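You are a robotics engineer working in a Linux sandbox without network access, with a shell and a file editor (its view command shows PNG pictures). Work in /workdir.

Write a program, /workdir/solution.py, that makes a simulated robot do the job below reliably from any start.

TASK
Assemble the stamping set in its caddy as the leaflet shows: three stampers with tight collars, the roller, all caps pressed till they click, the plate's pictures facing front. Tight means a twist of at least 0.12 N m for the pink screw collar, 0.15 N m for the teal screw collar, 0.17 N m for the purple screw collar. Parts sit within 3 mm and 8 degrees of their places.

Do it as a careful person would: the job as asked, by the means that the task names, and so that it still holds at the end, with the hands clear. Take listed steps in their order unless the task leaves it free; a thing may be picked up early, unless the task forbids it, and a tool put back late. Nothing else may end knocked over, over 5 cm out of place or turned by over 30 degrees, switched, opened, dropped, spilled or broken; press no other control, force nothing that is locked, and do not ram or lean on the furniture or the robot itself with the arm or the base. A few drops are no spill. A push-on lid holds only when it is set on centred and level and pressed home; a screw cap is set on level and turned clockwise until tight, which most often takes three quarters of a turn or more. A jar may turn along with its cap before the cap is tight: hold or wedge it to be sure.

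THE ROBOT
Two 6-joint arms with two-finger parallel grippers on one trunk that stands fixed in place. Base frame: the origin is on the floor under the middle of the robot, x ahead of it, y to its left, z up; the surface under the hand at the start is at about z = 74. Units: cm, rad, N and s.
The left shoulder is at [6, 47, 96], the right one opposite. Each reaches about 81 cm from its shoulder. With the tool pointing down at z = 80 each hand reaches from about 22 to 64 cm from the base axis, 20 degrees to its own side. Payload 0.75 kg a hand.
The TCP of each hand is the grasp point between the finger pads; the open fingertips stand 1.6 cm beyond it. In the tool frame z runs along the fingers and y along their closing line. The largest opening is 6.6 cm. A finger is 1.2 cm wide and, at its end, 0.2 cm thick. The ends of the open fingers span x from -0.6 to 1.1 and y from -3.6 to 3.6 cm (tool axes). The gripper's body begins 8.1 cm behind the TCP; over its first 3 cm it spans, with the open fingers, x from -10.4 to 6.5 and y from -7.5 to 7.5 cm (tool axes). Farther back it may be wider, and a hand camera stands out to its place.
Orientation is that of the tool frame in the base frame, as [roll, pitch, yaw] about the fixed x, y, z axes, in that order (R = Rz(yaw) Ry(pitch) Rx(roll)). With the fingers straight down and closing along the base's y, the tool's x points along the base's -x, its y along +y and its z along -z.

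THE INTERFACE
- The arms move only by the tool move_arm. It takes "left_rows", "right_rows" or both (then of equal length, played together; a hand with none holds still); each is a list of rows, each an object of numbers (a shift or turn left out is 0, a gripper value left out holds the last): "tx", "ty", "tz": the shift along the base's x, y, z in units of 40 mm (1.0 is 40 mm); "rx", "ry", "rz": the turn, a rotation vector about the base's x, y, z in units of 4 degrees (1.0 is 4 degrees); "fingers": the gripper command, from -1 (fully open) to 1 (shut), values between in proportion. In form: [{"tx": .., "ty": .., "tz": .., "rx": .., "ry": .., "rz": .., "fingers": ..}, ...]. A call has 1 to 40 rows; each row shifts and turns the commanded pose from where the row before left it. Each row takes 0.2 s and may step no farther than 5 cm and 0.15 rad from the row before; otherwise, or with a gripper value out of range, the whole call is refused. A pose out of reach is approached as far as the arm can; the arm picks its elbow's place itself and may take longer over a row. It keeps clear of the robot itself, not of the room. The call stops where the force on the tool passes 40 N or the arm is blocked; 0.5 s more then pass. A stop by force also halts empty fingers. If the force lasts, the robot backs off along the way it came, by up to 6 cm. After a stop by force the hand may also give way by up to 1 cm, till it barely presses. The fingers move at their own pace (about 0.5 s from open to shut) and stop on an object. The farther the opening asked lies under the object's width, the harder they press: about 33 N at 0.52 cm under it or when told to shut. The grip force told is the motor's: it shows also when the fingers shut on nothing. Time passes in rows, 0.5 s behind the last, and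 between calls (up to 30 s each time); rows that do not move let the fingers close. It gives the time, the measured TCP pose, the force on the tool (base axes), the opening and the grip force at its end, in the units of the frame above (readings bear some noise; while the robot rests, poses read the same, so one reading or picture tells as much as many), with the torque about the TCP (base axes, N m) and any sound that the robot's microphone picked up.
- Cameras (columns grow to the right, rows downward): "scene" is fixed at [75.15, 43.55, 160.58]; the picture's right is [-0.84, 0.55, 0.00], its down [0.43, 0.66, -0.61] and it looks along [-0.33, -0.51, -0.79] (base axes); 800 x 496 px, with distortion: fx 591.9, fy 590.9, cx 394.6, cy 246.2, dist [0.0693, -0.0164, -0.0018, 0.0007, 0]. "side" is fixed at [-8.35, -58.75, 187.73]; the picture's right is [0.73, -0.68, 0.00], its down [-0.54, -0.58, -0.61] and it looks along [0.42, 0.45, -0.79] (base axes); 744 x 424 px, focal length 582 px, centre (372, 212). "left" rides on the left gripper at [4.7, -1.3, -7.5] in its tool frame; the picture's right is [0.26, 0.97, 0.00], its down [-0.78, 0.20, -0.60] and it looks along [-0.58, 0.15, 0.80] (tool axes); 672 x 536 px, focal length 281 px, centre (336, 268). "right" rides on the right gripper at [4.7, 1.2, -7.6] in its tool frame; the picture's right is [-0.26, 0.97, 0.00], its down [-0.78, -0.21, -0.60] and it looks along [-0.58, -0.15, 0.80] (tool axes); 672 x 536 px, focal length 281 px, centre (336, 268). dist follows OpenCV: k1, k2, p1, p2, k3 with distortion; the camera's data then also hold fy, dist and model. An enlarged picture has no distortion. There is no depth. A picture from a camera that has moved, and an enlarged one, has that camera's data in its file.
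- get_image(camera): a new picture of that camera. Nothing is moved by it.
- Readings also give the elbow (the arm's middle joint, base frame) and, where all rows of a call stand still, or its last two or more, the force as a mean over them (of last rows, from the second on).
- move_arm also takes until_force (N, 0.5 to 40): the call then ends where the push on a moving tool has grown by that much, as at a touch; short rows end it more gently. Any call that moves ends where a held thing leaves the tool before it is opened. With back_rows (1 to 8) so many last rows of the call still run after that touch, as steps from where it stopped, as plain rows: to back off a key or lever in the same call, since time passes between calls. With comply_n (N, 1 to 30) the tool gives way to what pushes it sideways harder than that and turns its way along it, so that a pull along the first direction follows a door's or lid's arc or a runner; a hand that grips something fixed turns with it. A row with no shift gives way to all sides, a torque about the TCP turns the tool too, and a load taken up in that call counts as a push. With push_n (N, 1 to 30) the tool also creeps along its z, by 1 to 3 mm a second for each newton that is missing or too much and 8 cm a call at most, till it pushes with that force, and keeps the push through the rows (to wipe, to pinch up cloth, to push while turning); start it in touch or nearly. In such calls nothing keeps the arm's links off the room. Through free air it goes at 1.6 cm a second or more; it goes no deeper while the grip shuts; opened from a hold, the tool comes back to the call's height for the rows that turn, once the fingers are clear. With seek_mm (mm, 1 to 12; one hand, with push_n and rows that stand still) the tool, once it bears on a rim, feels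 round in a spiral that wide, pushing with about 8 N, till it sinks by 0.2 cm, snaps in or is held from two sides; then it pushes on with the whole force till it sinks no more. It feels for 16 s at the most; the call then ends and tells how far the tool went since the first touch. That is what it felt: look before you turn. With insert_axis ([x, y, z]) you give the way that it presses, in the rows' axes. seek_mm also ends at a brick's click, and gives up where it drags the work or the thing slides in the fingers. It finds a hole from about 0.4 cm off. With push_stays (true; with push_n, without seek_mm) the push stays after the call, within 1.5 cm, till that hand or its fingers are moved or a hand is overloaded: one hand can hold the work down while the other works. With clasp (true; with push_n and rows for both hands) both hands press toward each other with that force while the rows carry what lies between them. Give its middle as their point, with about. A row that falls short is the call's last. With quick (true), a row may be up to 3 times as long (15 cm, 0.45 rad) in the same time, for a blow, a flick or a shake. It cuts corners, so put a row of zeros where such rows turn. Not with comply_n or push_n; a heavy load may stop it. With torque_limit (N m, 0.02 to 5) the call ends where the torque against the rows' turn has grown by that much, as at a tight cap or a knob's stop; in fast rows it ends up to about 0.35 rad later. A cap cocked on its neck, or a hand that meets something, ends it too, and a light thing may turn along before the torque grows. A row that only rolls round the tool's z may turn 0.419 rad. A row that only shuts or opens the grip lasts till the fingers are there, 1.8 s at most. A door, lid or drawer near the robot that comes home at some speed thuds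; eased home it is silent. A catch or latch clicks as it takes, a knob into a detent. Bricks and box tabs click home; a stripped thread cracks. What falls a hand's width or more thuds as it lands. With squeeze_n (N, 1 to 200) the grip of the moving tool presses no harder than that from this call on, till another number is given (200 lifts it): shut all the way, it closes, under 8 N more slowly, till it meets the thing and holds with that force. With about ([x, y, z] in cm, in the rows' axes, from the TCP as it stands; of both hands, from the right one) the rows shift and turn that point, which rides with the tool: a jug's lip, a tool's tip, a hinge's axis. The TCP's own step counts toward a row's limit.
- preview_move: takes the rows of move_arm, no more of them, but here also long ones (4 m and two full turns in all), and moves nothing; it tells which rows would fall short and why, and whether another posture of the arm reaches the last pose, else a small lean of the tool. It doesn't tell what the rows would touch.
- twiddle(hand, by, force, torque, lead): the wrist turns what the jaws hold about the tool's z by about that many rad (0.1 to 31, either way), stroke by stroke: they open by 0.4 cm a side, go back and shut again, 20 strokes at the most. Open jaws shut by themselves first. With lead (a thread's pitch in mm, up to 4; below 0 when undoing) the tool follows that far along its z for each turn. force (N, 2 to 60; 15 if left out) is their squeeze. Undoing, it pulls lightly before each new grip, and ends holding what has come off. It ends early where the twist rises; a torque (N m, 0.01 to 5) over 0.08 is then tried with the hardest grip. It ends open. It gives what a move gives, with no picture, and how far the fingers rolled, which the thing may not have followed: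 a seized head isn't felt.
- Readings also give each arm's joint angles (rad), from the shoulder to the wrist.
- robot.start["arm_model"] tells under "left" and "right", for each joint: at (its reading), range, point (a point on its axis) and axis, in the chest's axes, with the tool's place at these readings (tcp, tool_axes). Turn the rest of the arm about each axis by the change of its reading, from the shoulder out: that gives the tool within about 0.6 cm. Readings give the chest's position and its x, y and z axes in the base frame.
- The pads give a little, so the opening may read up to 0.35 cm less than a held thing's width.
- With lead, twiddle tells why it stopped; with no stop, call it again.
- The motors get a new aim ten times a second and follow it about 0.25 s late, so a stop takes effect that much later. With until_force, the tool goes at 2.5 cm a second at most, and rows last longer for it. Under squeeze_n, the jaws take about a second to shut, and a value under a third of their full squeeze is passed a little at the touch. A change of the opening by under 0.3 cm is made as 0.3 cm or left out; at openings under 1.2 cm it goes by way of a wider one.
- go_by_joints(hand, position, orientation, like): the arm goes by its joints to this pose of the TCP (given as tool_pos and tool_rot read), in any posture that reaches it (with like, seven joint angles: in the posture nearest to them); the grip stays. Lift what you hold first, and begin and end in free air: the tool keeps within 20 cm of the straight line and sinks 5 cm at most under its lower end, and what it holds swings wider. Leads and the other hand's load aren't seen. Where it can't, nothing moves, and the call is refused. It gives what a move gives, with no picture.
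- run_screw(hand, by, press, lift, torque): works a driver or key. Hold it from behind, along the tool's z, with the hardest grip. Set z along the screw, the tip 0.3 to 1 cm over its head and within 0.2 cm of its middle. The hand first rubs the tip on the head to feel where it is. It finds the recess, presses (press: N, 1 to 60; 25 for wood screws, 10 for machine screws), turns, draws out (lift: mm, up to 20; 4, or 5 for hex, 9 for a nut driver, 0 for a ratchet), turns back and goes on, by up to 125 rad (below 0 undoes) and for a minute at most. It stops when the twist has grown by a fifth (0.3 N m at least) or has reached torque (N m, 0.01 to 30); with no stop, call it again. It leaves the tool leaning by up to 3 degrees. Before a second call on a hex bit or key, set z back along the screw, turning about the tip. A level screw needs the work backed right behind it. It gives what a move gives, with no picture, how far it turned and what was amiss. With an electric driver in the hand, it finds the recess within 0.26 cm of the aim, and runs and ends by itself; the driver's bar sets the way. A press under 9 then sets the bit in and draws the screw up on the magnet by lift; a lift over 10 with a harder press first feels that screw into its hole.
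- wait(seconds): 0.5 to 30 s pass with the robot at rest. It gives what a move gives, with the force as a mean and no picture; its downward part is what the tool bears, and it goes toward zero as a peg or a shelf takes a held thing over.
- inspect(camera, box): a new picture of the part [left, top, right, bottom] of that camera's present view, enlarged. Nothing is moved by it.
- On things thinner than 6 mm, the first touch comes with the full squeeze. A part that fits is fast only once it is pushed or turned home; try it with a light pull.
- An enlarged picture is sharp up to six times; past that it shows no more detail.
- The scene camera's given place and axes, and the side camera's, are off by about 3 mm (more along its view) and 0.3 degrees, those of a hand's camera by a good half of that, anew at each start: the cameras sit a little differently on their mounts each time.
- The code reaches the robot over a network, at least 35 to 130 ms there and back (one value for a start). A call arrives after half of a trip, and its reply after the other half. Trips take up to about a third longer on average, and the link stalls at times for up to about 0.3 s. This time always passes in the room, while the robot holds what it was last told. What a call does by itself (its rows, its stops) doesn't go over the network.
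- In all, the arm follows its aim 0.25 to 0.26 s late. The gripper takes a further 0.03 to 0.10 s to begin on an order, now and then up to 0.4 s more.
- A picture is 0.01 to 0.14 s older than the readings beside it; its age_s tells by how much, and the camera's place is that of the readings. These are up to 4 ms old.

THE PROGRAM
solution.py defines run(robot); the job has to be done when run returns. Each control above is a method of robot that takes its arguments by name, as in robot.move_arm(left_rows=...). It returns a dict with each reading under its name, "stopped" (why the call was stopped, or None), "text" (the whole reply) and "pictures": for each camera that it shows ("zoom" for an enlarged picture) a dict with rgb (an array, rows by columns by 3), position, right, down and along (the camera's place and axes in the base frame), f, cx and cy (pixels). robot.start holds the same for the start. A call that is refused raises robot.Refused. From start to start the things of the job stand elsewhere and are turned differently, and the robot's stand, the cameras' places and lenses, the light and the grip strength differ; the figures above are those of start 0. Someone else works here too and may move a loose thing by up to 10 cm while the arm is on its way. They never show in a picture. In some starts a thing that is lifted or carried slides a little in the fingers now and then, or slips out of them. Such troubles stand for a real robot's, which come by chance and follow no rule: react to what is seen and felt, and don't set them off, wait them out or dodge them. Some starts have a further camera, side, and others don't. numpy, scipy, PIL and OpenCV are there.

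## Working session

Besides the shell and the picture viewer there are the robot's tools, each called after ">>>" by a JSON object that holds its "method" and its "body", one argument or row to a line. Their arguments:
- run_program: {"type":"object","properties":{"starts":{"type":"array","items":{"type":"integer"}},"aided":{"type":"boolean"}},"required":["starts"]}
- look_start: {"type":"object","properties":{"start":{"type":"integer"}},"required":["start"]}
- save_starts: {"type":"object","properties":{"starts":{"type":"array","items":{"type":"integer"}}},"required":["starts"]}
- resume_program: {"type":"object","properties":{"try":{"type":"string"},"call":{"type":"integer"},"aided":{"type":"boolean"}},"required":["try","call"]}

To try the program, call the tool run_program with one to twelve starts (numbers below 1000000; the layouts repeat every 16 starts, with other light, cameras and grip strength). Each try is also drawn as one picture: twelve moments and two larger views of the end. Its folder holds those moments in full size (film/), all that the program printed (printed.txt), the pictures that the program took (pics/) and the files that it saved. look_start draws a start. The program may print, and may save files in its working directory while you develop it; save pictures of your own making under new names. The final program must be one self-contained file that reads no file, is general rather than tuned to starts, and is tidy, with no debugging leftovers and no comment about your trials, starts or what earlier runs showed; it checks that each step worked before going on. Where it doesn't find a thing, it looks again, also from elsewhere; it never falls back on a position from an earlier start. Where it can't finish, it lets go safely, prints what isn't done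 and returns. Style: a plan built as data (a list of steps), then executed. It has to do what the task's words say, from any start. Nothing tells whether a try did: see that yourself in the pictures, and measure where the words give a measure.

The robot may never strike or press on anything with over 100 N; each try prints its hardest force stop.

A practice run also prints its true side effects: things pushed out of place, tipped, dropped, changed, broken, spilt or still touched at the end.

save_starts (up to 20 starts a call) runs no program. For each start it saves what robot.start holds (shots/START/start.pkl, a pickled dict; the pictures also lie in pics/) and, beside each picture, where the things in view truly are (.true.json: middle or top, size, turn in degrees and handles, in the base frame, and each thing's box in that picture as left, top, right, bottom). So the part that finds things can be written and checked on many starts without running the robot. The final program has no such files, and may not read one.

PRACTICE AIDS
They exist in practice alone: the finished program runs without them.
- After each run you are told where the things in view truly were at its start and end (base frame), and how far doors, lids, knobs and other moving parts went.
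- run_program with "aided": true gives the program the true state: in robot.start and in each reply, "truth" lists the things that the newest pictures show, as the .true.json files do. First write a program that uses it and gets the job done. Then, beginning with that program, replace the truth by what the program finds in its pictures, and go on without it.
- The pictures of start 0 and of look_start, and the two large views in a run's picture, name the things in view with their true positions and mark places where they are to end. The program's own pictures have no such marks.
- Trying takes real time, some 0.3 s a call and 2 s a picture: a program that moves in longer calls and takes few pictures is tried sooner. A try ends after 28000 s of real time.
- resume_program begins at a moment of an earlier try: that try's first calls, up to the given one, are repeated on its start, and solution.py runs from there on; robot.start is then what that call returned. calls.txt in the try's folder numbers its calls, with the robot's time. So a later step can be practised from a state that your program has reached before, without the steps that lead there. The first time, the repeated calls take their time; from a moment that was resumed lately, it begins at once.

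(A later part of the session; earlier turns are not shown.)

```bash
cd /workdir && cat src/60_rig.py; cat dev/rec.py
```

```text
# ---------------------------------------------------------------- moving about and looking

# Views for a hand: the pad's place in the caddy's frame, and the tool's tilt, roll and swing in degrees.
# They are given for the left hand and mirrored for the right.
CALIBRATION_VIEWS = (((-12, 10, 20), 10, 0, 0), ((-6, 6, 14), 25, -40, 10), ((-8, 12, 13), 10, 50, 0),
                     ((-2, 2, 13), 35, 0, -20), ((-8, 16, 13), 0, -80, 0), ((-10, 0, 13), 20, 40, 0))
SEARCH_VIEWS = (((-8, 22, 24), 15, -30, 0), ((2, 24, 22), 35, 0, 0), ((-4, 34, 18), 10, 0, 0),
                ((-16, 24, 22), 0, 60, 0), ((-16, 2, 24), 10, 0, 0), ((0, 4, 18), 30, 0, 0))
# A hand parks this far from its shoulder and this high, swung inward by one of these angles.
PARKING_REACH, PARKING_HEIGHT, PARKING_ANGLES = 27.5, 104.0, (71, 20, 0)
TABLE_SPOTS = np.array(list(itertools.product(range(26, 70, 2), range(-44, 36, 2), [TABLE_HEIGHT + 2])))
FIXED_CAMERA_DOUBT = np.diag([0.4] * 3 + [0.006] * 3)


class Rig:
    """The two hands and the cameras in the scene."""

    def __init__(self, robot):
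        self.link = Link(robot)
        self.hands = [Hand(self.link, name) for name in ('left', 'right')]
        self.fixed_cameras = [name for name in ('scene', 'side') if name in robot.start['pictures']]
        self.scene, self.finder, self.fixed_poses, self.gains = None, None, {}, {}
        self.caddy_touched = False

    def prepare(self):
        """Finds the caddy, calibrates both arms on it and finds the parts."""
        caddy = self.search_caddy()
        self.scene = Scene(caddy)
        self.finder = Finder(self.scene)
        views = self.tour(CALIBRATION_VIEWS)
        if not all(hand.model.calibrated for hand in self.hands):
            views += self.tour(SEARCH_VIEWS + CALIBRATION_VIEWS)
        self.scene.leaflet = find_leaflet(views, caddy)
        self.survey(self.overview() + [views])

    def parking_poses(self, hand):
        """The poses in which a hand may park, first those that hide least of the table from the fixed cameras."""
        def hidden(pose):
            shares = []
            for picture in (self.link.robot.start['pictures'][camera] for camera in self.fixed_cameras):
                view = View(picture, camera_of(picture))
                for hull in hand.hulls(hand.joints_for(pose)):
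                    view.hide(hull, 1)
                shares.append(view.sample(1 - view.clear, view.project(TABLE_SPOTS)).mean())
            return round(10 * (shares[0] + sum(shares)))

        foot = np.r_[hand.model.shoulder[:2], PARKING_HEIGHT]
        azimuths = -hand.left * rad(PARKING_ANGLES)
        return sorted(shift(foot + PARKING_REACH * compass(azimuths)) @ tool_frame(azimuths, 0.0), key=hidden)

    def search_caddy(self):
        """Parks the hands so that a fixed camera sees the caddy, and gives its pose."""
        for hand in self.hands:
            hand.anchor()
            hand.set_fingers(FULL_OPENING)
        for poses in zip(*map(self.parking_poses, self.hands)):
            for hand, pose in zip(self.hands, poses):
                hand.follow([hand.joints_for(pose)])
                hand.parking, hand.parked = pose, True
            for camera in self.fixed_cameras:
                caddy = find_caddy(self.fixed_view(camera))
                if caddy is not None:
                    return caddy
        raise Trouble('the caddy is not to be seen')

    def travel(self, hand, goal):
        """Goes by the joints to a pose, rising on the way as little as keeps the hand and its load clear."""
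        for other in self.hands:
            if other is not hand:
                self.park(other)
        self.swing(hand, goal)

    def park(self, hand):
        if not hand.parked:
            self.swing(hand, hand.parking)
            hand.parked = True

    def swing(self, hand, goal):
        points, wanted = gripper_points(hand.opening), 4.5
        if hand.part:
            points, wanted = np.r_[points, apply(hand.hold, hand.part.shape.points[::3])], 2.0
        hand.fix, hand.trim = np.eye(4), 0.3 * hand.trim
        ends = np.array([hand.intent, hand.joints_for(goal)])
        for lift in np.arange(0, 0.5, 0.03):
            high = lifted(ends, lift)
            swept = apply(hand.model.tool(np.linspace(*high, 30)), points)
            if min(self.scene.to_obstacles(swept, [hand.part], wanted).min(), self.scene.over_ground(swept).min()) >= wanted:
                break
        for corner, speed in ((high[0], 2.0), (high[1], 3.0), (ends[1], 2.0)):
            if np.abs(corner - hand.intent).max() > 0.002:
                hand.follow([corner], speed)
        hand.restate()

    def hide_arms(self, view, hands, margin):
        for hand in hands:
            for hull in hand.hulls(hand.q):
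                view.hide(hull, margin)

    def balance(self, camera, view, may_learn=False):
        """Takes a camera's colour cast out of its view; the cast is learned from the caddy."""
        if may_learn and self.gains.get(camera) is None:
            self.gains[camera] = white_balance(view, self.scene.caddy)
        if self.gains.get(camera) is not None:
            view.balance(self.gains[camera])

    def fixed_view(self, camera):
        picture = self.link.picture(camera)
        view = View(picture, self.fixed_poses.get(camera, upright_pose(camera_of(picture))))
        self.hide_arms(view, self.hands, 1)
        return view

    def tiles(self, camera):
        """Enlarged views of the board and the table round it."""
        whole, tiles = self.fixed_view(camera), []
        if camera in self.fixed_poses:
            self.follow_caddy(whole, 0.02 * FIXED_CAMERA_DOUBT, 1.5)
            self.caddy_touched = False
        elif self.register(whole, FIXED_CAMERA_DOUBT, untouched=True, least=0.5):
            self.fixed_poses[camera] = whole.pose
        self.balance(camera, whole, may_learn=True)
        for x, y in itertools.product((-17, 8), (-29, 0, 29)):
            pixels = whole.project(apply(self.scene.board, np.array([x, y, 0]) + BOX_CORNERS * [15, 18, 3.2]))
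            low, high = np.maximum(pixels.min(0), 0), np.minimum(pixels.max(0), whole.clear.shape[::-1])
            if (high - low).min() > 20:
                tiles.append(View(self.link.picture(camera, np.r_[low, high]), whole.pose))
                self.hide_arms(tiles[-1], self.hands, 3)
                self.balance(camera, tiles[-1])
        return tiles

    def free_of_parts(self, view):
        mask = view.clear.copy()
        self.scene.cover(view, self.scene.standing(), 0.25, mask)
        for box in (PLATE_HOLDER, HANDLE_BLOCK):
            self.scene.cover_box(view, self.scene.fixture(box), 0.2, mask)
        return mask

    def register(self, view, doubt, untouched=False, least=LEAST_SUPPORT):
        """Corrects a view's pose, off by the doubt's twists, by the caddy; gives the fit if it holds."""
        mask = self.free_of_parts(view)
        fit = fit_caddy(view, self.scene.caddy, doubt, mask, untouched)
        if self.caddy_touched and fit.count > 45:
            if fit.support < 0.8 and self.follow_caddy(view, doubt, 0.5):
                fit = fit_caddy(view, self.scene.caddy, doubt, mask)
            self.caddy_touched = fit.support < SURE_SUPPORT
        if fit.count < 25 or fit.support < least:
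            return None
        view.pose, view.registered = self.scene.caddy @ inv(fit.pose) @ view.pose, True
        return fit

    def follow_caddy(self, view, doubt, reach):
        """Looks whether the caddy has slid, by about this reach."""
        freedom = np.c_[doubt, sliding_freedom(view, self.scene.caddy, reach)]
        fit = fit_caddy(view, self.scene.caddy, freedom, self.free_of_parts(view))
        slid = fit.count > 45 and fit.support > SURE_SUPPORT and norm(twist_to(fit.pose, self.scene.caddy) * [1, 1, 0, 0, 0, 12]) > 0.25
        if slid:
            self.scene.slide_caddy(fit.pose)
        return slid

    def look(self, hand):
        """A view from a hand's camera; where it shows the caddy, it also tells where the hand truly is."""
        picture, q = self.link.picture(hand.name), hand.q
        pose, covariance = hand.model.predict(q)
        view = View(picture, pose)
        for side in (-1, 1):
            view.hide(apply(hand.model.tool(q), finger_corners(hand.opening, side)), 6)
        self.hide_arms(view, [other for other in self.hands if other is not hand], 3)
        if hand.part:
            hand.part.pose = hand.model.tool(q) @ hand.hold
        untouched = not any(part.pose is not None for part in self.scene.parts.values())
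        fit = self.register(view, np.linalg.cholesky(covariance), untouched, SURE_SUPPORT if untouched else LEAST_SUPPORT)
        if fit:
            hand.model.learn(q, view.pose, fit.information)
            hand.fix = view.pose @ inv(hand.model.predict(q)[0])
        else:
            view.pose = hand.fix @ pose
        self.balance(hand.name, view, may_learn=view.registered)
        if hand.part:
            hand.part.pose = hand.pose @ hand.hold
        return view

    def tour(self, stations):
        views = []
        for hand in self.hands:
            for place, tilt, roll, swing in stations:
                spot = apply(self.scene.board, np.array([place]) * [1, hand.left, 1])[0]
                azimuth = heading(spot - hand.model.shoulder) + rad(swing) * hand.left
                pose = shift(spot) @ tool_frame(azimuth, rad(tilt), rad(roll) * hand.left) @ shift(-PAD)
                if within_limits(hand.model.solve(pose)):
                    self.travel(hand, pose)
                    known, view = len(hand.model.sightings), self.look(hand)
                    if hand.model.calibrated or len(hand.model.sightings) > known:
                        views.append(view)
        return views

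    def overview(self):
        """The enlarged views of each fixed camera, with both hands out of the way."""
        for hand in self.hands:
            self.park(hand)
        return [self.tiles(camera) for camera in self.fixed_cameras]

    def survey(self, groups):
        """Checks that the loose parts are where they were, and searches for those that are not."""
        loose = [part for part in self.scene.parts.values() if not part.placed]
        for part in loose:
            if part.pose is not None:
                part.score = self.finder.confirm(sum(groups, []), part, part.pose).score
        self.finder.search(groups, loose)
        if any(part.pose is None or part.score < LEAST_SCORE + 0.08 for part in loose):
            self.finder.search([self.tour(SEARCH_VIEWS), *groups], loose)
        for part in loose:
            if part.pose is None and part.berths:
                part.pose = part.berths[-1]

    def locate(self, hand, part):
        """Measures a loose part from close by; if it has been moved, looks for it round there."""
        view, was = self.look(hand), part.middle
        sighting = self.finder.identify(view, part, was, 2.0, thorough=True)
        unchanged = self.finder.fit_resting(view, part, part.pose, 1.0)
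        trust = 0.05 if part.tumbled else 0.35 if part.pose[2, 2] > 0.9 else 0.15
        if unchanged.score + trust * max(part.score - 0.4, 0) > sighting.score:
            sighting = unchanged
        if sighting.score < FAIR_SCORE:
            part.pose = None
            elsewhere = [self.finder.identify(view, part, seed, 1.5 + 0.35 * part.shape.height, thorough=True)
                         for seed in self.finder.seeds(view, part.shape.colour) if norm(seed - was) < 14]
            sighting = max([sighting] + [s for s in elsewhere if s.score > FAIR_SCORE], key=lambda s: s.score)
        if sighting.score < LEAST_SCORE:
            raise Trouble(f'the {part.name} is not where it was')
        part.pose, part.score = sighting.pose, max(sighting.score, part.score * (sighting is unchanged))

    def measure_held(self, hand, view, grounded=False):
        """Measures how a part sits in the fingers; it may have slid, or nodded about the line between the pads."""
        part, tool = hand.part, hand.pose
        axis, closing, pad = part.pose[:3, 2], tool[:3, 1], apply(tool, PAD[None])[0]
        crop = self.finder.close_window(view, part, part.pose)
        spin = 0.0 if part.shape.kind != 'barrel' else 0.12 if grounded else 0.03
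        askew = (0.04 if grounded else 0.012) + 0.3 * abs(axis @ closing)

        def nodded(angle):
            return shift(pad) @ turn(closing, angle) @ shift(-pad) @ part.pose

        def fit(starts, shifts, nod, reach):
            turns = np.c_[closing * nod, axis * spin, np.cross(axis, closing) * askew]
            freedom = np.block([[shifts, np.zeros((3, 3))], [np.zeros((3, 3)), turns]])
            return max((self.finder.refine(crop, part, start, freedom, reach, pad) for start in starts), key=lambda s: s.score)

        sliding = tool[:3, :3] * [0.3, 0.1, 0.3]
        if grounded:
            sighting = fit([part.pose], np.diag([0.2, 0.2, 0.06]), 0.05, 0.45)
        else:
            sighting = fit([part.pose], tool[:3, :3] * 0.05, 0.025, 0.25)
        if grounded or sighting.score < hand.hold_score - 0.03:
            free = grounded or hand.bumped
            starts = nodded([0.0, -0.25, 0.25] if free and part.shape.kind != 'plate' else [0.0])
            slid = fit(starts, sliding, 0.12 if free else 0.05, 0.6)
            sighting = slid if slid.score > sighting.score + (0.05 if hand.bumped else 0.09) else sighting
        if not grounded and sighting.score < hand.hold_score - 0.15:
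            falling = unit(closing * closing[2] - Z)
            starts = [shift(drop * falling) @ pose for drop in np.arange(0, 2.1, 0.4) for pose in nodded(np.arange(-4, 5) * 0.15)]
            unlike = self.finder.unlike(crop, part)
            slid = fit(sorted(starts, key=lambda pose: -overlap(crop, part.shape, pose, unlike))[:5], sliding, 0.08, 0.45)
            sighting = slid if slid.score > sighting.score + 0.14 else sighting
        if sighting.score > 0.3:
            part.pose, hand.hold = sighting.pose, inv(tool) @ sighting.pose
        if grounded:
            hand.first_hold, hand.hold_score = hand.hold, 0.0
        hand.hold_score = max(sighting.score, hand.hold_score)
        hand.hold_in_doubt = sighting.score < 0.45 * hand.hold_score
        return sighting


import pickle, time, json, traceback, os
np.set_printoptions(precision=2, suppress=True, linewidth=220)
NAMES={'pink stamper barrel':'pink barrel','teal stamper barrel':'teal barrel','purple stamper barrel':'purple barrel','small jelly head':'pink jelly','medium jelly head':'teal jelly','large jelly head':'purple jelly','pink screw collar':'pink collar','teal screw collar':'teal collar','purple screw collar':'purple collar','pink dust cap':'pink cap','teal dust cap':'teal cap','purple dust cap':'purple cap','roller handle':'handle','refill roll':'roll','yellow end cap':'end cap','winter picture plate':'plate'}
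class D:
    busy=None; dirty=set(); n=0; tr={}; looks=[]; log=None; A=None; off=np.zeros(3); cfg={}; troubles=[]; notes=[]
def say(*a): print(*a,file=D.log,flush=True)
def wrapm(cls,name,before=None,after=None):
    raw=cls.__dict__[name]; static=isinstance(raw,staticmethod); f=getattr(cls,name)
    def g(*a,**k):
        if before: before(*a,**k)
        r=f(*a,**k)
        if after: after(r,*a,**k)
        return r
    setattr(cls,name,staticmethod(g) if static else g)
def terr(part,pose=None):
    t=D.tr.get(part.name); pose=part.pose if pose is None else pose
    if not t or pose is None: return ''
    e=part.shape.middle_at(pose)-D.off-t['centre']; s=' err %s tilt %.0f/%d'%(e,np.degrees(np.arccos(np.clip(pose[2,2],-1,1))),t['tilt'])
    if part.shape.kind=='barrel' and t['tilt']<30: s+=' dyaw %.0f'%wrap(np.degrees(heading(pose[:3,0]))-t['yaw']-30,60)
    return s
def on_call(r,link,control,**k):
    D.n+=1
    if 'truth' in r:
        for t in r['truth']:
            n=NAMES.get(t['name'],t['name']); o=D.tr.get(n); D.tr[n]=t
            if o and n!=D.busy and n not in D.dirty and (norm(np.subtract(t['centre'],o['centre']))>.45 or abs(t['tilt']-o['tilt'])>10): say('   #%d MOVED'%D.n,n,o['centre'],o['tilt'],'->',t['centre'],t['tilt'])
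            if n!=D.busy: D.dirty.discard(n)
    h=[l for l in r.get('text','').split('\n') if l.startswith('heard') or 'short' in l]
    if r.get('stopped') or h: say('   #%d'%D.n,control,'STOP' if r.get('stopped') else '',(r.get('stopped') or '')[:110],' / '.join(h)[:150])
wrapm(Link,'call',after=on_call)
def snapshot(A): return {n:(None if p.pose is None else p.pose.copy(),p.placed,p.score) for n,p in A.scene.parts.items()}
def on_look(v,A,h):
    D.looks.append(dict(n=D.n,hand=h.name,pose=v.pose,tool=h.pose,opening=h.opening,parts=snapshot(A),truth=dict(D.tr),caddy=A.scene.caddy,leaflet=A.scene.leaflet,held=h.part and h.part.name,off=D.off,q=h.q,gain=A.gains.get(h.name),hold=h.hold if h.part else None))
    e=twist_to(h.model.predict(h.q)[0],v.pose)
    if not h.model.sightings or not np.allclose(h.model.sightings[-1][0],h.q): say('   #%d look %s: not registered'%(D.n,h.name))
    elif norm(e[:3])>.25: say('   #%d look %s fix'%(D.n,h.name),e[:3],np.degrees(e[3:]))
wrapm(Rig,'look',after=on_look)
wrapm(Scene,'slide_caddy',lambda S,p: say('   #%d caddy slid'%D.n,twist_to(S.caddy,p)))
def on_caddy(A,*a,**k):
    c=A.scene.board[:3,3]; D.off=c-np.r_[np.round((c[:2]-[53.5,-2])/5)*5+[53.5,-2],77.2]; D.t=time.time()
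def on_survey(r,A,*a,**k):
    say(' #%d survey %.0fs'%(D.n,time.time()-D.t),'caddy',A.scene.caddy[:3,3],'leaflet',None if A.scene.leaflet is None else A.scene.leaflet[:2,3])
    for n,p in A.scene.parts.items():
        t=D.tr.get(n)
        if p.placed: continue
        if p.pose is None: say('    LOST',n,t and t['centre'])
        elif p.score<.7 or p.pose[2,2]<.98 or (t and norm(p.middle-D.off-t['centre'])>.6): say('    %s %s s%.2f az %.0f'%(n,p.middle,p.score,np.degrees(heading(p.pose[:3,2]))),terr(p))
wrapm(Rig,'survey',on_caddy,on_survey)
wrapm(Rig,'locate',after=lambda r,A,h,p,*a,**k: say('  #%d locate s%.2f'%(D.n,p.score),p.middle,terr(p)))
wrapm(Rig,'measure_held',after=lambda r,A,h,v,**k: say('  #%d held s%.2f sup%.2f w%.2f'%(D.n,r.score,r.support,h.opening),'foot',h.hold[:3,3],'slide %.1f'%h.slide if h.slide>.3 else '',terr(h.part)))
import sys
def caller(k=3): return sys._getframe(k).f_code.co_name
def on_fit(r,F,v,p,pose,*a,**k):
    if caller() in('stray','tighten','measure_seated','judge','<genexpr>'): say('  #%d %s %s s%.2f sup%.2f moved'%(D.n,caller(),p.name,r.score,r.support),r.pose[:3,3]-pose[:3,3],terr(p,r.pose))
wrapm(Finder,'fit_standing',after=on_fit); wrapm(Finder,'fit_berthed',after=on_fit)
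def on_pick(A,p,*a): D.busy=p.name; D.dirty.add(p.name)
wrapm(Assembler,'pick',on_pick)
def on_down(r,h,T,rise):
    e=(apply(h.pose,PAD[None])-apply(T,PAD[None]))[0]
    if norm(e)>.25 or D.cfg.get('verbose'): say('  #%d down'%D.n,e,h.q,'F',h.reading('contact_force'))
wrapm(Assembler,'come_down',after=on_down)
wrapm(Assembler,'back_off',lambda A:setattr(D,'busy',None))
def resid(h):
    m,half=sticking(h.intent); return ((h.q-(h.aim+m-h.side*half))*1e3).round()
def after_restate(r,h):
    if D.cfg.get('verbose') or not r or abs(resid(h)-D.r0).max()>12: say('     restate',r,h.name,D.r0,'->',resid(h))
wrapm(Hand,'restate',lambda h:setattr(D,'r0',resid(h)),after_restate)
def tool_text(h,T): return '%s tilt %.0f az %.0f camz %.1f q %s'%(h.name,np.degrees(np.arccos(-T[2,2])),np.degrees(heading(T[:3,2])),T[2,0],h.solve(T))
wrapm(Route,'choose_grasp',lambda R:setattr(D,'t',time.time()),lambda g,R: say('  grasp',tool_text(g.hand,g.tool),'h%.1f'%g.grip.height,'skew %.0f'%np.degrees(g.grip.skew) if g.grip.skew else '','rise %.1f'%g.rise,len(R.places),'%.1fs'%(time.time()-D.t)))
wrapm(Route,'choose_place',after=lambda r,R,h,g,P: say('  place','NONE' if r[0] is None else ('seat' if r[0].is_seat else 'rest %s up %s v%.1f'%(r[1][:3,3],r[1][:3,2],r[0].value))+' '+tool_text(h,r[1]@inv(h.hold))))
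_land=Hand.land
def land(h,goal,point=PAD,*a,**k):
    n=D.n; _land(h,goal,point,*a,**k); e=(apply(h.pose,point[None])-apply(goal,point[None]))[0]
    if norm(e[:2])>.15 or D.cfg.get('verbose'): say('     land',(D.n-n)//2,e,'trim',(h.trim*1e3).round())
Hand.land=land
def on_insert(A,h,P,g):
    D.notes.clear(); D.g=g; t=D.tr.get(h.part.name)
    say('  #%d insert from'%D.n,(h.pose@h.hold)[:3,3]-g[:3,3],np.degrees(twist_to(g,h.pose@h.hold)[3:]).round(1),'true',t and np.array(t['centre'])+D.off-h.part.shape.middle_at(g))
def inserted(r,A,h,P,g):
    say('  #%d INS %s %s %.2f'%(D.n,h.part.name,'seat' if P.is_seat else 'rest',r),'F',h.reading('contact_force').round(0),'|',' | '.join(D.notes)); D.notes.clear()
wrapm(Assembler,'insert',on_insert,inserted)
wrapm(Assembler,'lower',after=lambda r,h,g,height,tw: D.notes.append('%.0f'%(100*(r-height))+' d%.0f,%.0f'%tuple(100*((h.pose@h.hold)[:2,3]-g[:2,3]))+(' tw%.0f'%np.degrees(tw) if tw else '')))
wrapm(Assembler,'line_up',after=lambda r,*a: r is None and say('  #%d NOT LINED UP'%D.n))
wrapm(Assembler,'resistance',after=lambda r,h: D.notes.append('%.2f'%r))
def on_stroke(r,A,h,c,*a): say('  #%d stroke %.0f w%.2f'%(D.n,np.degrees(A.turned[c]),h.opening),' '.join(D.notes),'TIGHT' if r else ''); D.notes.clear()
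wrapm(Assembler,'stroke',lambda *a:D.notes.clear(),on_stroke)
wrapm(Assembler,'inspect',after=lambda v,A,s: say('  #%d inspect'%D.n,v.registered,v.eye))
wrapm(Assembler,'guide_home',after=lambda r,A,h,s: say('  #%d guided w%.2f pad'%(D.n,h.opening),apply(inv(A.seat_of(s))@h.pose,PAD[None])[0],'F',h.reading('contact_force')))
wrapm(Assembler,'push_down',after=lambda r,A,spot,*a,**k: say('  #%d pushed'%D.n,spot,r[0].name,r[1]))
wrapm(Finder,'fit_wedged',after=lambda r,F,v,p,seat: say('  #%d wedged s%.2f'%(D.n,r.score),p.shape.middle_at(inv(seat)@r.pose)-3*Z,np.degrees(twist_to(seat,r.pose)[3:5]).round(),terr(p,r.pose)))
def save_state(A,i):
    hs=[({k:v for k,v in h.__dict__.items() if k not in('link','model','part')},h.model.__dict__) for h in A.hands]
    pickle.dump((D.n,hs,A.scene.caddy,A.scene.leaflet,snapshot(A),[PLAN.index(s) for s in A.done],{p.name:v for p,v in A.turned.items()},A.fixed_cameras,D.off,D.tr,[p.name for p in A.fast],{n:p.berths for n,p in A.scene.parts.items()},A.fixed_poses,A.scene.board,A.gains),open(f'state{i}_{D.n}.pkl','wb'))
def load_state(robot,path):
    D.n,hs,cad,lf,snap,done,turned,cams,D.off,D.tr,*more=pickle.load(open(path,'rb'))
    A=Assembler.__new__(Assembler); A.link=Link(robot); A.hands=[]; A.fixed_cameras=cams
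    for a,b in hs:
        h=Hand.__new__(Hand); h.__dict__.update(a); h.__dict__.setdefault('parking',shift([15,21.*h.left,104])@tool_frame(-h.left*rad(71),0.)); h.link=A.link; h.part=None; h.hold_score=0; h.bumped=False; h.model=ArmModel.__new__(ArmModel); h.model.__dict__.update(b); A.hands.append(h)
    A.scene=Scene(cad); A.scene.leaflet=lf; A.finder=Finder(A.scene)
    for n,(pose,pl,sc) in snap.items(): p=A.scene.parts[n]; p.pose,p.placed,p.score=pose,pl,sc
    A.tries=Counter(); A.caddy_touched=True
    for n in CFG.get('tumbled',[]): A.scene.parts[n].tumbled=True
    A.fast={A.scene.parts[n] for n in (more[0] if more else [])}
    if more:
        for n,b in more[1].items(): A.scene.parts[n].berths=b
    A.fixed_poses={}; A.gains=more[4] if len(more)>4 else {}
    if len(more)>2: A.fixed_poses,A.scene.board=more[2:4]
    A.done={PLAN[i] for i in done}; A.turned={A.scene.parts[n]:v for n,v in turned.items()}; A.prepare=lambda:None
    return A
class Halt(Exception): pass
def wrap_action(name):
    f=getattr(Assembler,name)
    def g(A,step):
        i=PLAN.index(step)
        if i<D.cfg.get('first',0) or i in D.cfg.get('skip',[]): return
        if step.stage>D.cfg.get('last',99): raise Halt()
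        D.busy=step.part if name!='put' else None; save_state(A,i); say('STEP %d %s %s #%d t%.0f'%(i,name,step.part,D.n,A.link.reading['time']))
        try: f(A,step)
        except SETBACKS as t:
            if not isinstance(t,Trouble): say(traceback.format_exc())
            say(' TROUBLE #%d'%D.n,t); D.troubles.append('%d#%d %s'%(i,D.n,str(t)[:70]))
            if len(D.troubles)>=D.cfg.get('troubles',99): raise Halt()
            raise
        t=D.tr.get(step.part)
        if t: say('  => truth',t['centre'],'tilt',t['tilt'],'yaw',t['yaw'],'off seat',np.array(t['centre'])+D.off-A.seat_of(step)[:3,3]-A.scene.parts[step.part].shape.middle)
    setattr(Assembler,name,g)
for _n in('put','tighten','press','push_home'): wrap_action(_n)
def run(robot):
    D.log=open('log.txt','w'); D.cfg=CFG; t0=time.time()
    D.tr={NAMES.get(t['name'],t['name']):t for t in robot.start.get('truth',[])}
    A=load_state(robot,CFG['state']) if CFG.get('state') else Assembler(robot)
    try: A.assemble()
    except Halt: pass
    except Exception: say(traceback.format_exc()); print(traceback.format_exc()[-600:])
    for h in A.hands:
        if not h.parked: print('not parked',h.name)
    pickle.dump(D.looks,open('looks.pkl','wb'))
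    print('done',len(A.done),'of',len(PLAN),'calls',D.n,'real %.0f'%(time.time()-t0),D.troubles)
if CFG.get('joints'):
    wrapm(Hand,'send',after=lambda r,h,aims,*a,**k: say('      #%d %2d rows aim'%(D.n,len(aims)),(h.aim*1e3).round()[:3],'q-aim',((h.q-h.aim)*1e3).round(),'q-int',((h.q-h.intent)*1e3).round(),'read-q',((h.reading('joint angles')[[0,1,3,4,5,6]]-h.q)*1e3).round()[1:3],'side',h.side.round()[:3],'err',(h.pose-h.pose_at(h.intent))[:3,3]))
```

```bash
cd /workdir && cat src/30_view.py src/35_caddy.py
```

```text
# ---------------------------------------------------------------- pictures

# Hue and its spread in degrees, and the saturations between which a colour begins to count.
HUES = {'pink': (343, 22, 0.14, 0.3), 'teal': (183, 22, 0.2, 0.36), 'purple': (268, 20, 0.16, 0.3),
        'yellow': (46, 12, 0.44, 0.58)}
LEAFLET_ZONE, BOARD_ZONE = 1, 2


def ramp(value, low, high):
    return np.clip((value - low) / (high - low), 0, 1)


def camera_of(picture):
    return make_pose(picture['position'], np.array([picture[k] for k in ('right', 'down', 'along')]).T)


def upright_pose(pose):
    """The pose with its axes made exactly square."""
    return make_pose(pose[:3, 3], Rotation.from_matrix(pose[:3, :3]).as_matrix())


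class Image:
    """Pixels and the feature maps made from them.

    Fineness is in pixels per cm; clear marks the usable pixels; zones number the backgrounds.
    """

    def __init__(self, rgb, fineness=None):
        self.rgb, self.fineness, self.maps = rgb, fineness, {}
        self.clear = np.ones(rgb.shape[:2], np.uint8)
        self.zones = np.zeros_like(self.clear)

    def balance(self, gain):
        self.rgb, self.maps = cv2.transform(self.rgb, np.diag(gain)), {}

    def feature(self, name):
        if name not in self.maps:
            self.maps[name] = self.compute(name).astype(np.float32)
        return self.maps[name]

    def compute(self, name):
        if name == 'smooth':
            return cv2.GaussianBlur(self.rgb.astype(np.float32), (0, 0), 0.8)
        smooth = self.feature('smooth')
        if name == 'hsv':
            return cv2.cvtColor(smooth / 255, cv2.COLOR_RGB2HSV)
        if name == 'light':
            return np.log(smooth.mean(2) + 15)
        if name == 'warmth':
            return np.log((smooth[..., 0] + 15) / (smooth[..., 2] + 15))
        if name == 'blue':
            red, green, blue = np.moveaxis(smooth, 2, 0)
            blueness = (blue - np.maximum(green, 2 * red - green)) / (blue + 30)
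            behind = [blueness[self.zones == zone] for zone in np.unique(self.zones)]
            usual = np.clip(max(np.percentile(values, 35) for values in behind if values.size > blueness.size / 12), 0, 0.13)
            return ramp(blueness, usual + 0.03, usual + 0.2)
        hue, saturation, value = np.moveaxis(self.feature('hsv'), 2, 0)
        if name == 'saturation':
            return saturation
        if name == 'pale':
            return self.paleness() * ramp(saturation, 0.4, 0.28)
        middle, width, pale, full = HUES[name]
        fitting = ramp(np.abs(wrap(hue - middle, 360)), 1.4 * width, 0.8 * width)
        return fitting * ramp(saturation, pale, full) * ramp(saturation * value, 0.02, 0.05)

    def paleness(self):
        """How much whiter each pixel is than any background that may lie behind it."""
        result = np.ones(self.clear.shape, np.float32)
        margin = np.ones((2 * int(0.25 * self.fineness) + 3,) * 2, np.uint8)
        for zone in np.unique(self.zones):
            inside = (self.zones == zone) & (self.clear > 0)
            if inside.sum() > self.fineness ** 2:
                filled = np.where(inside[..., None], self.rgb, np.median(self.rgb[inside], 0).astype(np.uint8))
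                behind = cv2.medianBlur(filled, min(int(4.5 * self.fineness) * 2 + 1, 255))
                red, _, blue = np.moveaxis(np.log((self.feature('smooth') + 15) / (behind + 15.0)), 2, 0)
                greyer = (1.6 * (blue - red) + 0.3 * np.minimum(red, 0)) * (zone != BOARD_ZONE)
                whiter = ramp(np.maximum(blue, greyer), 0.03, 0.2)
                near = cv2.dilate((self.zones == zone).astype(np.uint8), margin) > 0
                result[near] = np.minimum(result, whiter)[near]
        return result

    def evidence(self, colour):
        """How much each pixel looks like a part of this colour, the glints on it included."""
        likeness = self.feature(colour)
        if colour in ('pale', 'blue'):
            return likeness
        if (colour, 'glints') not in self.maps:
            light, glints = self.feature('light'), np.zeros_like(likeness)
            for outline in cv2.findContours((likeness > 0.5).astype(np.uint8), cv2.RETR_EXTERNAL, cv2.CHAIN_APPROX_SIMPLE)[0]:
                if len(outline) > 8:
                    hull = cv2.fillConvexPoly(np.zeros_like(self.clear), cv2.convexHull(outline), 1) > 0
                    usual = np.median(light[hull & (likeness > 0.5)])
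                    glints[hull] = ramp(light[hull], usual + 0.2, usual + 0.5) * ramp(self.feature('warmth')[hull], 0.25, 0.12)
            self.maps[colour, 'glints'] = np.maximum(likeness, 0.8 * glints)
        return self.maps[colour, 'glints']


class View(Image):
    """A picture and the pose of its camera."""

    def __init__(self, picture, pose):
        self.pose, self.registered, rgb = pose, False, picture['rgb']
        self.focal = np.array([picture['f'], picture.get('fy', picture['f'])])
        self.centre = np.array([picture['cx'], picture['cy']]) - 0.5
        if 'dist' in picture:
            matrix = np.array([[self.focal[0], 0, self.centre[0]], [0, self.focal[1], self.centre[1]], [0, 0, 1]])
            rgb = cv2.undistort(rgb, matrix, np.asarray(picture['dist'], float))
        super().__init__(rgb)

    def crop(self, point, half, fineness):
        """The view straight toward a point, out to half cm from it, at no more than this fineness."""
        along = unit(point - self.eye)
        right = unit(np.cross(self.pose[:3, 1], along))
        axes, distance = np.c_[right, np.cross(along, right), along], norm(point - self.eye)
        native = self.scale(point)
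        fineness = min(fineness, max(native, 8.0))
        size, focal = 2 * int(half * fineness), fineness * distance
        grid = np.dstack([*(np.indices((size, size))[::-1] - (size - 1) / 2) / focal, np.ones((size, size))])
        pixels = self.project(self.eye + grid @ axes.T * distance)
        rgb = cv2.GaussianBlur(self.rgb, (0, 0), 0.4 * native / fineness) if native > 1.3 * fineness else self.rgb
        crop = View({'rgb': self.sample(rgb, pixels), 'f': focal, 'cx': size / 2, 'cy': size / 2}, make_pose(self.eye, axes))
        crop.fineness = fineness
        crop.clear = (self.sample(self.clear.astype(np.float32), pixels) > 0.99).astype(np.uint8)
        return crop

    @property
    def eye(self):
        return self.pose[:3, 3]

    def local(self, points):
        return (points - self.eye) @ self.pose[:3, :3]

    def project(self, points):
        local = self.local(points)
        return local[..., :2] / np.maximum(local[..., 2:], 0.3) * self.focal + self.centre

    def scale(self, point):
        """Pixels per cm at this point."""
        return self.focal[0] / max(self.local(point)[2], 1.0)

    def on_level(self, pixels, height):
        rays = np.concatenate([(pixels - self.centre) / self.focal, np.ones_like(pixels[..., :1])], -1)
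        rays = rays @ self.pose[:3, :3].T
        return self.eye + rays * (height - self.eye[2]) / np.minimum(rays[..., 2:], -1e-3)

    @staticmethod
    def sample(image, pixels):
        flat = np.clip(pixels, -1e4, 1e4).astype(np.float32).reshape(-1, pixels.shape[-2], 2)
        values = cv2.remap(image, flat, None, cv2.INTER_LINEAR)
        return values.reshape(pixels.shape[:-1] + image.shape[2:])

    def hide(self, points, margin, mask=None, value=0):
        """Blanks the convex body with these corners, and margin pixels round it."""
        local = self.local(points)
        ahead, behind = local[local[:, 2] >= 0.5], local[local[:, 2] < 0.5]
        if not len(ahead):
            return
        share = (ahead[:, None, 2:] - 0.5) / (ahead[:, None, 2:] - behind[None, :, 2:])
        local = np.r_[ahead, (ahead[:, None] + share * (behind[None] - ahead[:, None])).reshape(-1, 3)]
        hull = cv2.convexHull(np.round(local[:, :2] / local[:, 2:] * self.focal + self.centre).astype(np.int32))
        mask = self.clear if mask is None else mask
        cv2.fillConvexPoly(mask, hull, value)
        cv2.polylines(mask, [hull], True, value, max(1, int(2 * margin)))


@dataclass
class Edges:
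    """Points on a model's edges, the outward normals in the picture and what to look for there."""
    points: np.ndarray
    normals: np.ndarray
    style: np.ndarray
    colour: str = ''


OUTLINE, CREASE, DARKER, WARMER = range(4)


def edge_strength(view, edges, pixels):
    """How much each place along each normal (at half-pixel steps) looks like the edge sought."""
    def fall(values, gap):
        padded = np.pad(values, [(0, 0), (gap, gap)] + [(0, 0)] * (values.ndim - 2), 'edge')
        return padded[:, :-2 * gap], padded[:, 2 * gap:]

    if not edges.colour:
        darker = np.subtract(*fall(view.sample(view.feature('light'), pixels), 2))
        warmer = -np.subtract(*fall(view.sample(view.feature('warmth'), pixels), 2))
        return np.where(edges.style[:, None] == DARKER, darker, warmer)
    inner, outer = fall(view.sample(view.feature('smooth'), pixels), 2)
    contrast = norm(inner - outer, axis=-1) / (0.5 * norm(inner + outer, axis=-1) + 50)
    on_outline = edges.style[:, None] == OUTLINE
    if edges.colour == 'pale':
        bluer = (inner - outer)[..., 2] / (0.5 * (inner + outer)[..., 2] + 30)
        greyer = -np.subtract(*fall(view.sample(view.feature('saturation'), pixels), 2))
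        return np.where(on_outline, 1.5 * (np.maximum(bluer, 0) + np.maximum(greyer, 0)), contrast)
    inside, outside = fall(view.sample(view.feature(edges.colour), pixels), 5)
    return contrast * np.where(on_outline, inside * (1 - 0.85 * outside), np.maximum(inside, outside))


def find_edges(view, edges, reach, clear):
    """Distances (pixels) along the normals to the picture's edges, and which were found and in view."""
    steps = np.arange(-np.ceil(reach) - 2.5, np.ceil(reach) + 2.6, 0.5)
    middles = view.project(edges.points)
    pixels = middles[:, None] + steps[:, None] * edges.normals[:, None]
    usable = view.sample(clear, pixels) > 0
    strength = edge_strength(view, edges, pixels)
    peaks = (strength >= np.roll(strength, 1, 1)) & (strength >= np.roll(strength, -1, 1))
    peaks &= (np.abs(steps) <= reach) & np.roll(usable, 3, 1) & np.roll(usable, -3, 1)
    best = np.clip(np.argmax(strength * peaks * np.exp(-0.7 * (steps / reach) ** 2), 1), 1, len(steps) - 2)
    rows = np.arange(len(best))
    before, peak, after = (strength[rows, best + k] for k in (-1, 0, 1))
    offsets = steps[best] + 0.25 * np.clip((before - after) / np.minimum(before - 2 * peak + after, -1e-6), -1, 1)
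    middle = len(steps) // 2
    in_view = usable[:, middle - 3] & usable[:, middle + 3] & (view.local(edges.points)[:, 2] > 2)
    return offsets, in_view & peaks[rows, best] & (peak > 0.025), in_view


@dataclass
class Fit:
    pose: np.ndarray
    information: np.ndarray
    support: float
    count: int


def fit_edges(views, model, pose, freedom, reaches, pivot=None, masks=None):
    """Fits a pose to the edges in the views.

    model(view, pose) gives the edges; freedom is the 6 x n matrix whose columns are the
    twists about the pivot, one standard deviation long, by which the pose may be off.
    """
    pivot = pose[:3, 3] if pivot is None else pivot
    start, amounts = shift(-pivot) @ pose, np.zeros(freedom.shape[1])
    masks = masks or [view.clear for view in views]
    information, support, count = np.zeros((6, 6)), 0.0, 0
    for reach in reaches:
        slopes, offsets, count = [np.zeros((0, 6))], [np.zeros(0)], 0
        for view, clear in zip(views, masks):
            edges = model(view, pose)
            if not len(edges.points):
                continue
            offset, found, in_view = find_edges(view, edges, reach, clear)
            local, normals = view.local(edges.points[found]), edges.normals[found] * view.focal
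            along = np.c_[normals, -(normals * local[:, :2]).sum(1) / local[:, 2]] / local[:, 2:]
            along = along @ view.pose[:3, :3].T
            slopes.append(np.c_[along, np.cross(edges.points[found] - pivot - freedom[:3] @ amounts, along)])
            offsets.append(offset[found])
            count += in_view.sum()
        slopes, offsets = np.concatenate(slopes), np.concatenate(offsets)
        design, change, width = slopes @ freedom, np.zeros_like(amounts), max(0.3 * reach, 0.6)
        weights = np.ones(len(offsets))
        for spread in (2 * width, width, width, width):
            weights = 1 / (1 + ((offsets - design @ change) / spread) ** 2) ** 2 / (2 * width) ** 2
            normal = design.T @ (design * weights[:, None]) + np.eye(len(amounts))
            change = np.linalg.solve(normal, design.T @ (weights * offsets) - amounts)
        amounts = amounts + change
        twist = freedom @ amounts
        pose = make_pose(pivot + twist[:3], rotation_of(twist[3:])) @ start
        information = slopes.T @ (slopes * weights[:, None])
        support = (np.abs(offsets - design @ change) < 0.6 * reach).sum() / max(count, 1)
    return Fit(pose, information, support, count)


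def best_placing(view, feature, points, signs, place, spread, tries=1500, rounds=5, seed=0):
    """Searches by sampling for the placing at which a pattern of signs best matches a feature map.

    place(amounts) gives the poses of the pattern's points for rows of amounts.
    """
    random = np.random.default_rng(seed)
    image = np.dstack([cv2.GaussianBlur(feature, (0, 0), 1.5), view.clear.astype(np.float32)])
    middle, scatter, best, score = np.zeros(len(spread)), np.diag(spread), None, -1.0
    for _ in range(rounds):
        amounts = middle + random.standard_normal((tries, len(spread))) @ scatter.T
        amounts[0] = middle if best is None else best
        values, seen = np.moveaxis(view.sample(image, view.project(apply(place(amounts), points))), -1, 0)
        total = seen.sum(1, keepdims=True) + 1e-6
        values = values - (values * seen).sum(1, keepdims=True) / total
        pattern = signs - (signs * seen).sum(1, keepdims=True) / total
        scores = (values * pattern * seen).sum(1) / np.sqrt(
            (values ** 2 * seen).sum(1) * (pattern ** 2 * seen).sum(1) + 1.0)
        scores *= np.minimum(total[:, 0] / (0.35 * len(points)), 1)
        elite = amounts[np.argsort(-scores)[:25]]
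        best, score = elite[0], scores.max()
        middle = elite[:5].mean(0)
        scatter = np.linalg.cholesky(np.cov(elite.T) + np.diag((0.02 * spread) ** 2))
    return best, score


# ---------------------------------------------------------------- the caddy and its board
# The caddy's frame lies in the middle of its top, x away from the robot.

CADDY_HALF, CADDY_HEIGHT, CHAMFER = np.array([5.31, 13.21]), 2.4, 0.23
BOARD_MIDDLE, BOARD_HALF, BOARD_HEIGHT = np.array([-5.0, 0.0]), np.array([14.9, 31.4]), 0.8
SOCKETS = {'pink': (-1.9, 10.3), 'teal': (-1.9, 3.9), 'purple': (-1.9, -3.3), 'yellow': (-1.9, -10.3)}
SOCKET_SIZES = {'pink': 1.11, 'teal': 1.51, 'purple': 1.91, 'yellow': 0.885}
SLOT_MIDDLE, SLOT_HALF, SLOT_DEPTH = np.array([3.7, 0.5]), np.array([0.15, 3.05]), 1.6
TABLE_HEIGHT = 74.0
SURE_SUPPORT, LEAST_SUPPORT = 0.92, 0.65


def leaning_in_slot(seat, lean, depth):
    """The plate's pose when it is only this deep in its slot and leans toward the robot by so many degrees."""
    return seat @ shift((SLOT_DEPTH - 0.3) * Z) @ turn(Y, -rad(lean)) @ shift((0.3 - depth) * Z)


def side_points(middle, normal, distance, half_length, count):
    """Points along a straight side, each with that side's normal."""
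    places = np.linspace(-half_length, half_length, count)[:, None] * np.cross(Z, normal)
    return np.c_[np.r_[middle, 0] + normal * distance + places, np.tile(normal, (count, 1))]


def rectangle_points(middle, half, corner, spacing):
    sides = []
    for axis, sign in itertools.product((0, 1), (-1, 1)):
        length = half[1 - axis] - corner
        if length > 0:
            sides.append(side_points(middle, sign * np.eye(3)[axis], half[axis], length, int(2 * length / spacing) + 2))
    return np.concatenate(sides)


def caddy_rim():
    """Points on the edges of the caddy's top, and the walls' outward normals."""
    holes = [rectangle_points(SLOT_MIDDLE, SLOT_HALF, 0.2, 0.35),
             *(side_points(SLOT_MIDDLE, end, SLOT_HALF[1], 0.06, 3) for end in (-Y, Y))]
    for colour, middle in SOCKETS.items():
        size = SOCKET_SIZES[colour]
        sides, half, count = (14, 0.0, 1) if colour == 'yellow' else (6, 0.42 * size, 4)
        holes += [side_points(middle, normal, size, half, count)
                  for normal in compass(np.arange(sides) * 2 * np.pi / sides)]
    rim = np.r_[rectangle_points((0, 0), CADDY_HALF, 1.4, 0.6), np.concatenate(holes) * [1, 1, 1, -1, -1, -1]]
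    return rim[:, :3], rim[:, 3:]


CADDY_RIM = caddy_rim()
BOARD_RIM = np.split(rectangle_points(BOARD_MIDDLE, BOARD_HALF, 1.4, 1.2), 2, 1)


def picture_normals(view, points, tangents, outward):
    """Unit normals in the picture of the edges through the points, on their outward side."""
    pixels = view.project(points)
    along = unit(view.project(points + 0.01 * tangents) - pixels)
    normals = along[:, ::-1] * [-1, 1]
    return normals * np.sign(((view.project(points + 0.01 * outward) - pixels) * normals).sum(1))[:, None]


def caddy_edges(view, pose, with_board=False):
    """The edges of the caddy, and of the board under it as long as the caddy has not been touched."""
    eye = apply(inv(pose), view.eye[None])[0]
    points, walls = CADDY_RIM
    chamfer_seen = ((walls + Z) * (eye - points)).sum(1, keepdims=True) > 0
    top = points - CHAMFER * np.where(chamfer_seen, Z, walls)
    points, sides = BOARD_RIM if with_board else np.zeros((2, 0, 3))
    side_seen = (sides * (eye - points)).sum(1, keepdims=True) > 0
    board = points - Z * (CADDY_HEIGHT + BOARD_HEIGHT / 2 * side_seen)
    points, outward = apply(pose, np.r_[top, board]), np.r_[walls, sides] @ pose[:3, :3].T
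    style = np.r_[np.full(len(top), DARKER), np.full(len(board), WARMER)]
    return Edges(points, picture_normals(view, points, np.cross(Z, outward), outward), style)


def caddy_pattern():
    """Points on the bright caddy (+1) and on the dark board and in the sockets (-1)."""
    top, board = rectangle_points((0, 0), CADDY_HALF, 1.0, 1.0), -CADDY_HEIGHT * Z
    bright = [top[:, :3] - top[:, 3:] * inset for inset in (0.5, 1.2)]
    dark = [top[:, :3] + top[:, 3:] * offset + board for offset in (2.2, 3.6)]
    ring = compass(np.arange(8) * np.pi / 4)
    for colour, middle in SOCKETS.items():
        bright.append(np.r_[middle, 0] + ring * (SOCKET_SIZES[colour] + 0.8))
        dark.append(np.r_[middle, 0] + ring * SOCKET_SIZES[colour] * 0.55)
    bright, dark = np.concatenate(bright), np.concatenate(dark)
    return np.r_[bright, dark], np.r_[np.ones(len(bright)), -np.ones(len(dark))]


CADDY_PATTERN = caddy_pattern()
CADDY_TINT = np.array([1.05, 1.0, 0.91])


def white_balance(view, caddy):
    """The gains for red, green and blue that give the caddy's top its true tint, or None if too little of it shows."""
    points, signs = CADDY_PATTERN
    pixels = view.project(apply(caddy, points[signs > 0]))
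    colours = view.sample(view.rgb, pixels)[view.sample(view.clear, pixels) > 0]
    if len(colours) < 30:
        return None
    gain = CADDY_TINT / np.maximum(np.median(colours, 0), 1)
    return gain / gain.mean()


def caddy_look(view):
    """High on the cream caddy, low on the grey board and on coloured things."""
    warmth = view.feature('warmth')
    return view.feature('light') + 2 * np.minimum(warmth, 0.15) - 2 * np.maximum(view.feature('saturation') - 0.25, 0)


def find_caddy(view):
    """The caddy's pose from a view of the whole table, or None."""
    height = TABLE_HEIGHT + BOARD_HEIGHT + CADDY_HEIGHT
    look, found = caddy_look(view), []
    for x, y in itertools.product((36, 46, 56), (-22, -10, 2, 14)):
        def place(amounts):
            return shift(np.array([x, y, height]) + amounts * [1, 1, 0]) @ turn(Z, amounts[:, 2])
        amounts, score = best_placing(view, look, *CADDY_PATTERN, place, np.array([4, 4, 0.15]), 500, 4)
        found.append((score, place(amounts[None])[0]))
    score, pose = max(found, key=lambda item: item[0])
    fit = fit_edges([view], partial(caddy_edges, with_board=True), pose, np.diag([1, 1, 0, 0, 0, 0.05]), (6, 4, 3, 2, 2))
    return fit.pose if score > 0.55 and fit.support > 0.35 else None


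def fit_caddy(view, caddy, freedom, mask, with_board=False):
    """Fits the caddy, which may seem off by the freedom's twists about the eye; its own edges give the support."""
    def place(amounts):
        return nudge(shift(view.eye), amounts @ freedom.T) @ shift(-view.eye) @ caddy

    doubt = view.focal[0] * norm(freedom[3:]) + view.scale(caddy[:3, 3]) * norm(freedom[:3])
    reaches, fits = [r for r in (14, 10, 7, 5) if r < 1.5 * doubt] + [4, 3, 2, 2], []
    for seed in range(8 if doubt > 14 else 1):
        start = caddy
        if seed:
            spread = np.full(freedom.shape[1], 1.2)
            start = place(best_placing(view, caddy_look(view), *CADDY_PATTERN, place, spread, seed=seed)[0][None])[0]
        fit = fit_edges([view], partial(caddy_edges, with_board=with_board), start, freedom, reaches, view.eye, [mask])
        offsets, found, in_view = find_edges(view, caddy_edges(view, fit.pose), 2, mask)
        fits.append(replace(fit, support=(found & (np.abs(offsets) < 1.2)).sum() / max(in_view.sum(), 25), count=in_view.sum()))
        if fits[-1].support > SURE_SUPPORT or (seed > 1 and max(fit.count for fit in fits) < 25):
            break
    return max(fits, key=lambda fit: fit.support)


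def sliding_freedom(view, caddy, reach):
    """The twists about the eye by which the caddy may have slid on the board."""
    turning = np.r_[np.cross(Z, view.eye - caddy[:3, 3]), Z] / 15
    return reach * np.c_[np.eye(6)[:, :2], turning]


LEAFLET_HALF, LEAFLET_LEAN = 21.0, rad(30)


def leaflet_pattern():
    """Points on the white leaflet (+1) and on the table in front of it and beside it (-1)."""
    across, up = np.linspace(-1, 1, 30)[:, None] * Y, np.sin(LEAFLET_LEAN) * X + np.cos(LEAFLET_LEAN) * Z
    white = [across * (LEAFLET_HALF - 0.7) + up * height for height in (0.6, 1.5)]
    wood = [across * (LEAFLET_HALF + 3) - X * ahead for ahead in (0.6, 1.5)]
    for side, height in itertools.product((-Y, Y), (1, 2, 3, 4, 5)):
        white.append([side * (LEAFLET_HALF - inset) + up * height for inset in (0.7, 2.0)])
        wood.append([side * (LEAFLET_HALF + offset) + up * height for offset in (0.7, 2.0)])
    white, wood = np.concatenate(white), np.concatenate(wood)
    return np.r_[white, wood], np.r_[np.ones(len(white)), -np.ones(len(wood))]


def find_leaflet(views, caddy):
    """The pose of the middle of the leaflet's lower edge, or None."""
    points, signs = leaflet_pattern()
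    beyond = caddy @ shift([BOARD_MIDDLE[0] + BOARD_HALF[0] + 8, 0, -CADDY_HEIGHT - BOARD_HEIGHT])

    def place(amounts):
        return beyond @ shift(amounts * [1, 1, 0]) @ turn(Z, amounts[:, 2])

    found = []
    for view in views:
        amounts, score = best_placing(view, -10 * view.feature('saturation'), points, signs, place, np.array([3, 8, 0.15]))
        pose = place(amounts[None])[0]
        found.append((score * view.sample(view.clear, view.project(apply(pose, points))).mean() ** 0.5, pose))
    score, pose = max(found, key=lambda item: item[0])
    return pose if score > 0.5 else None
```

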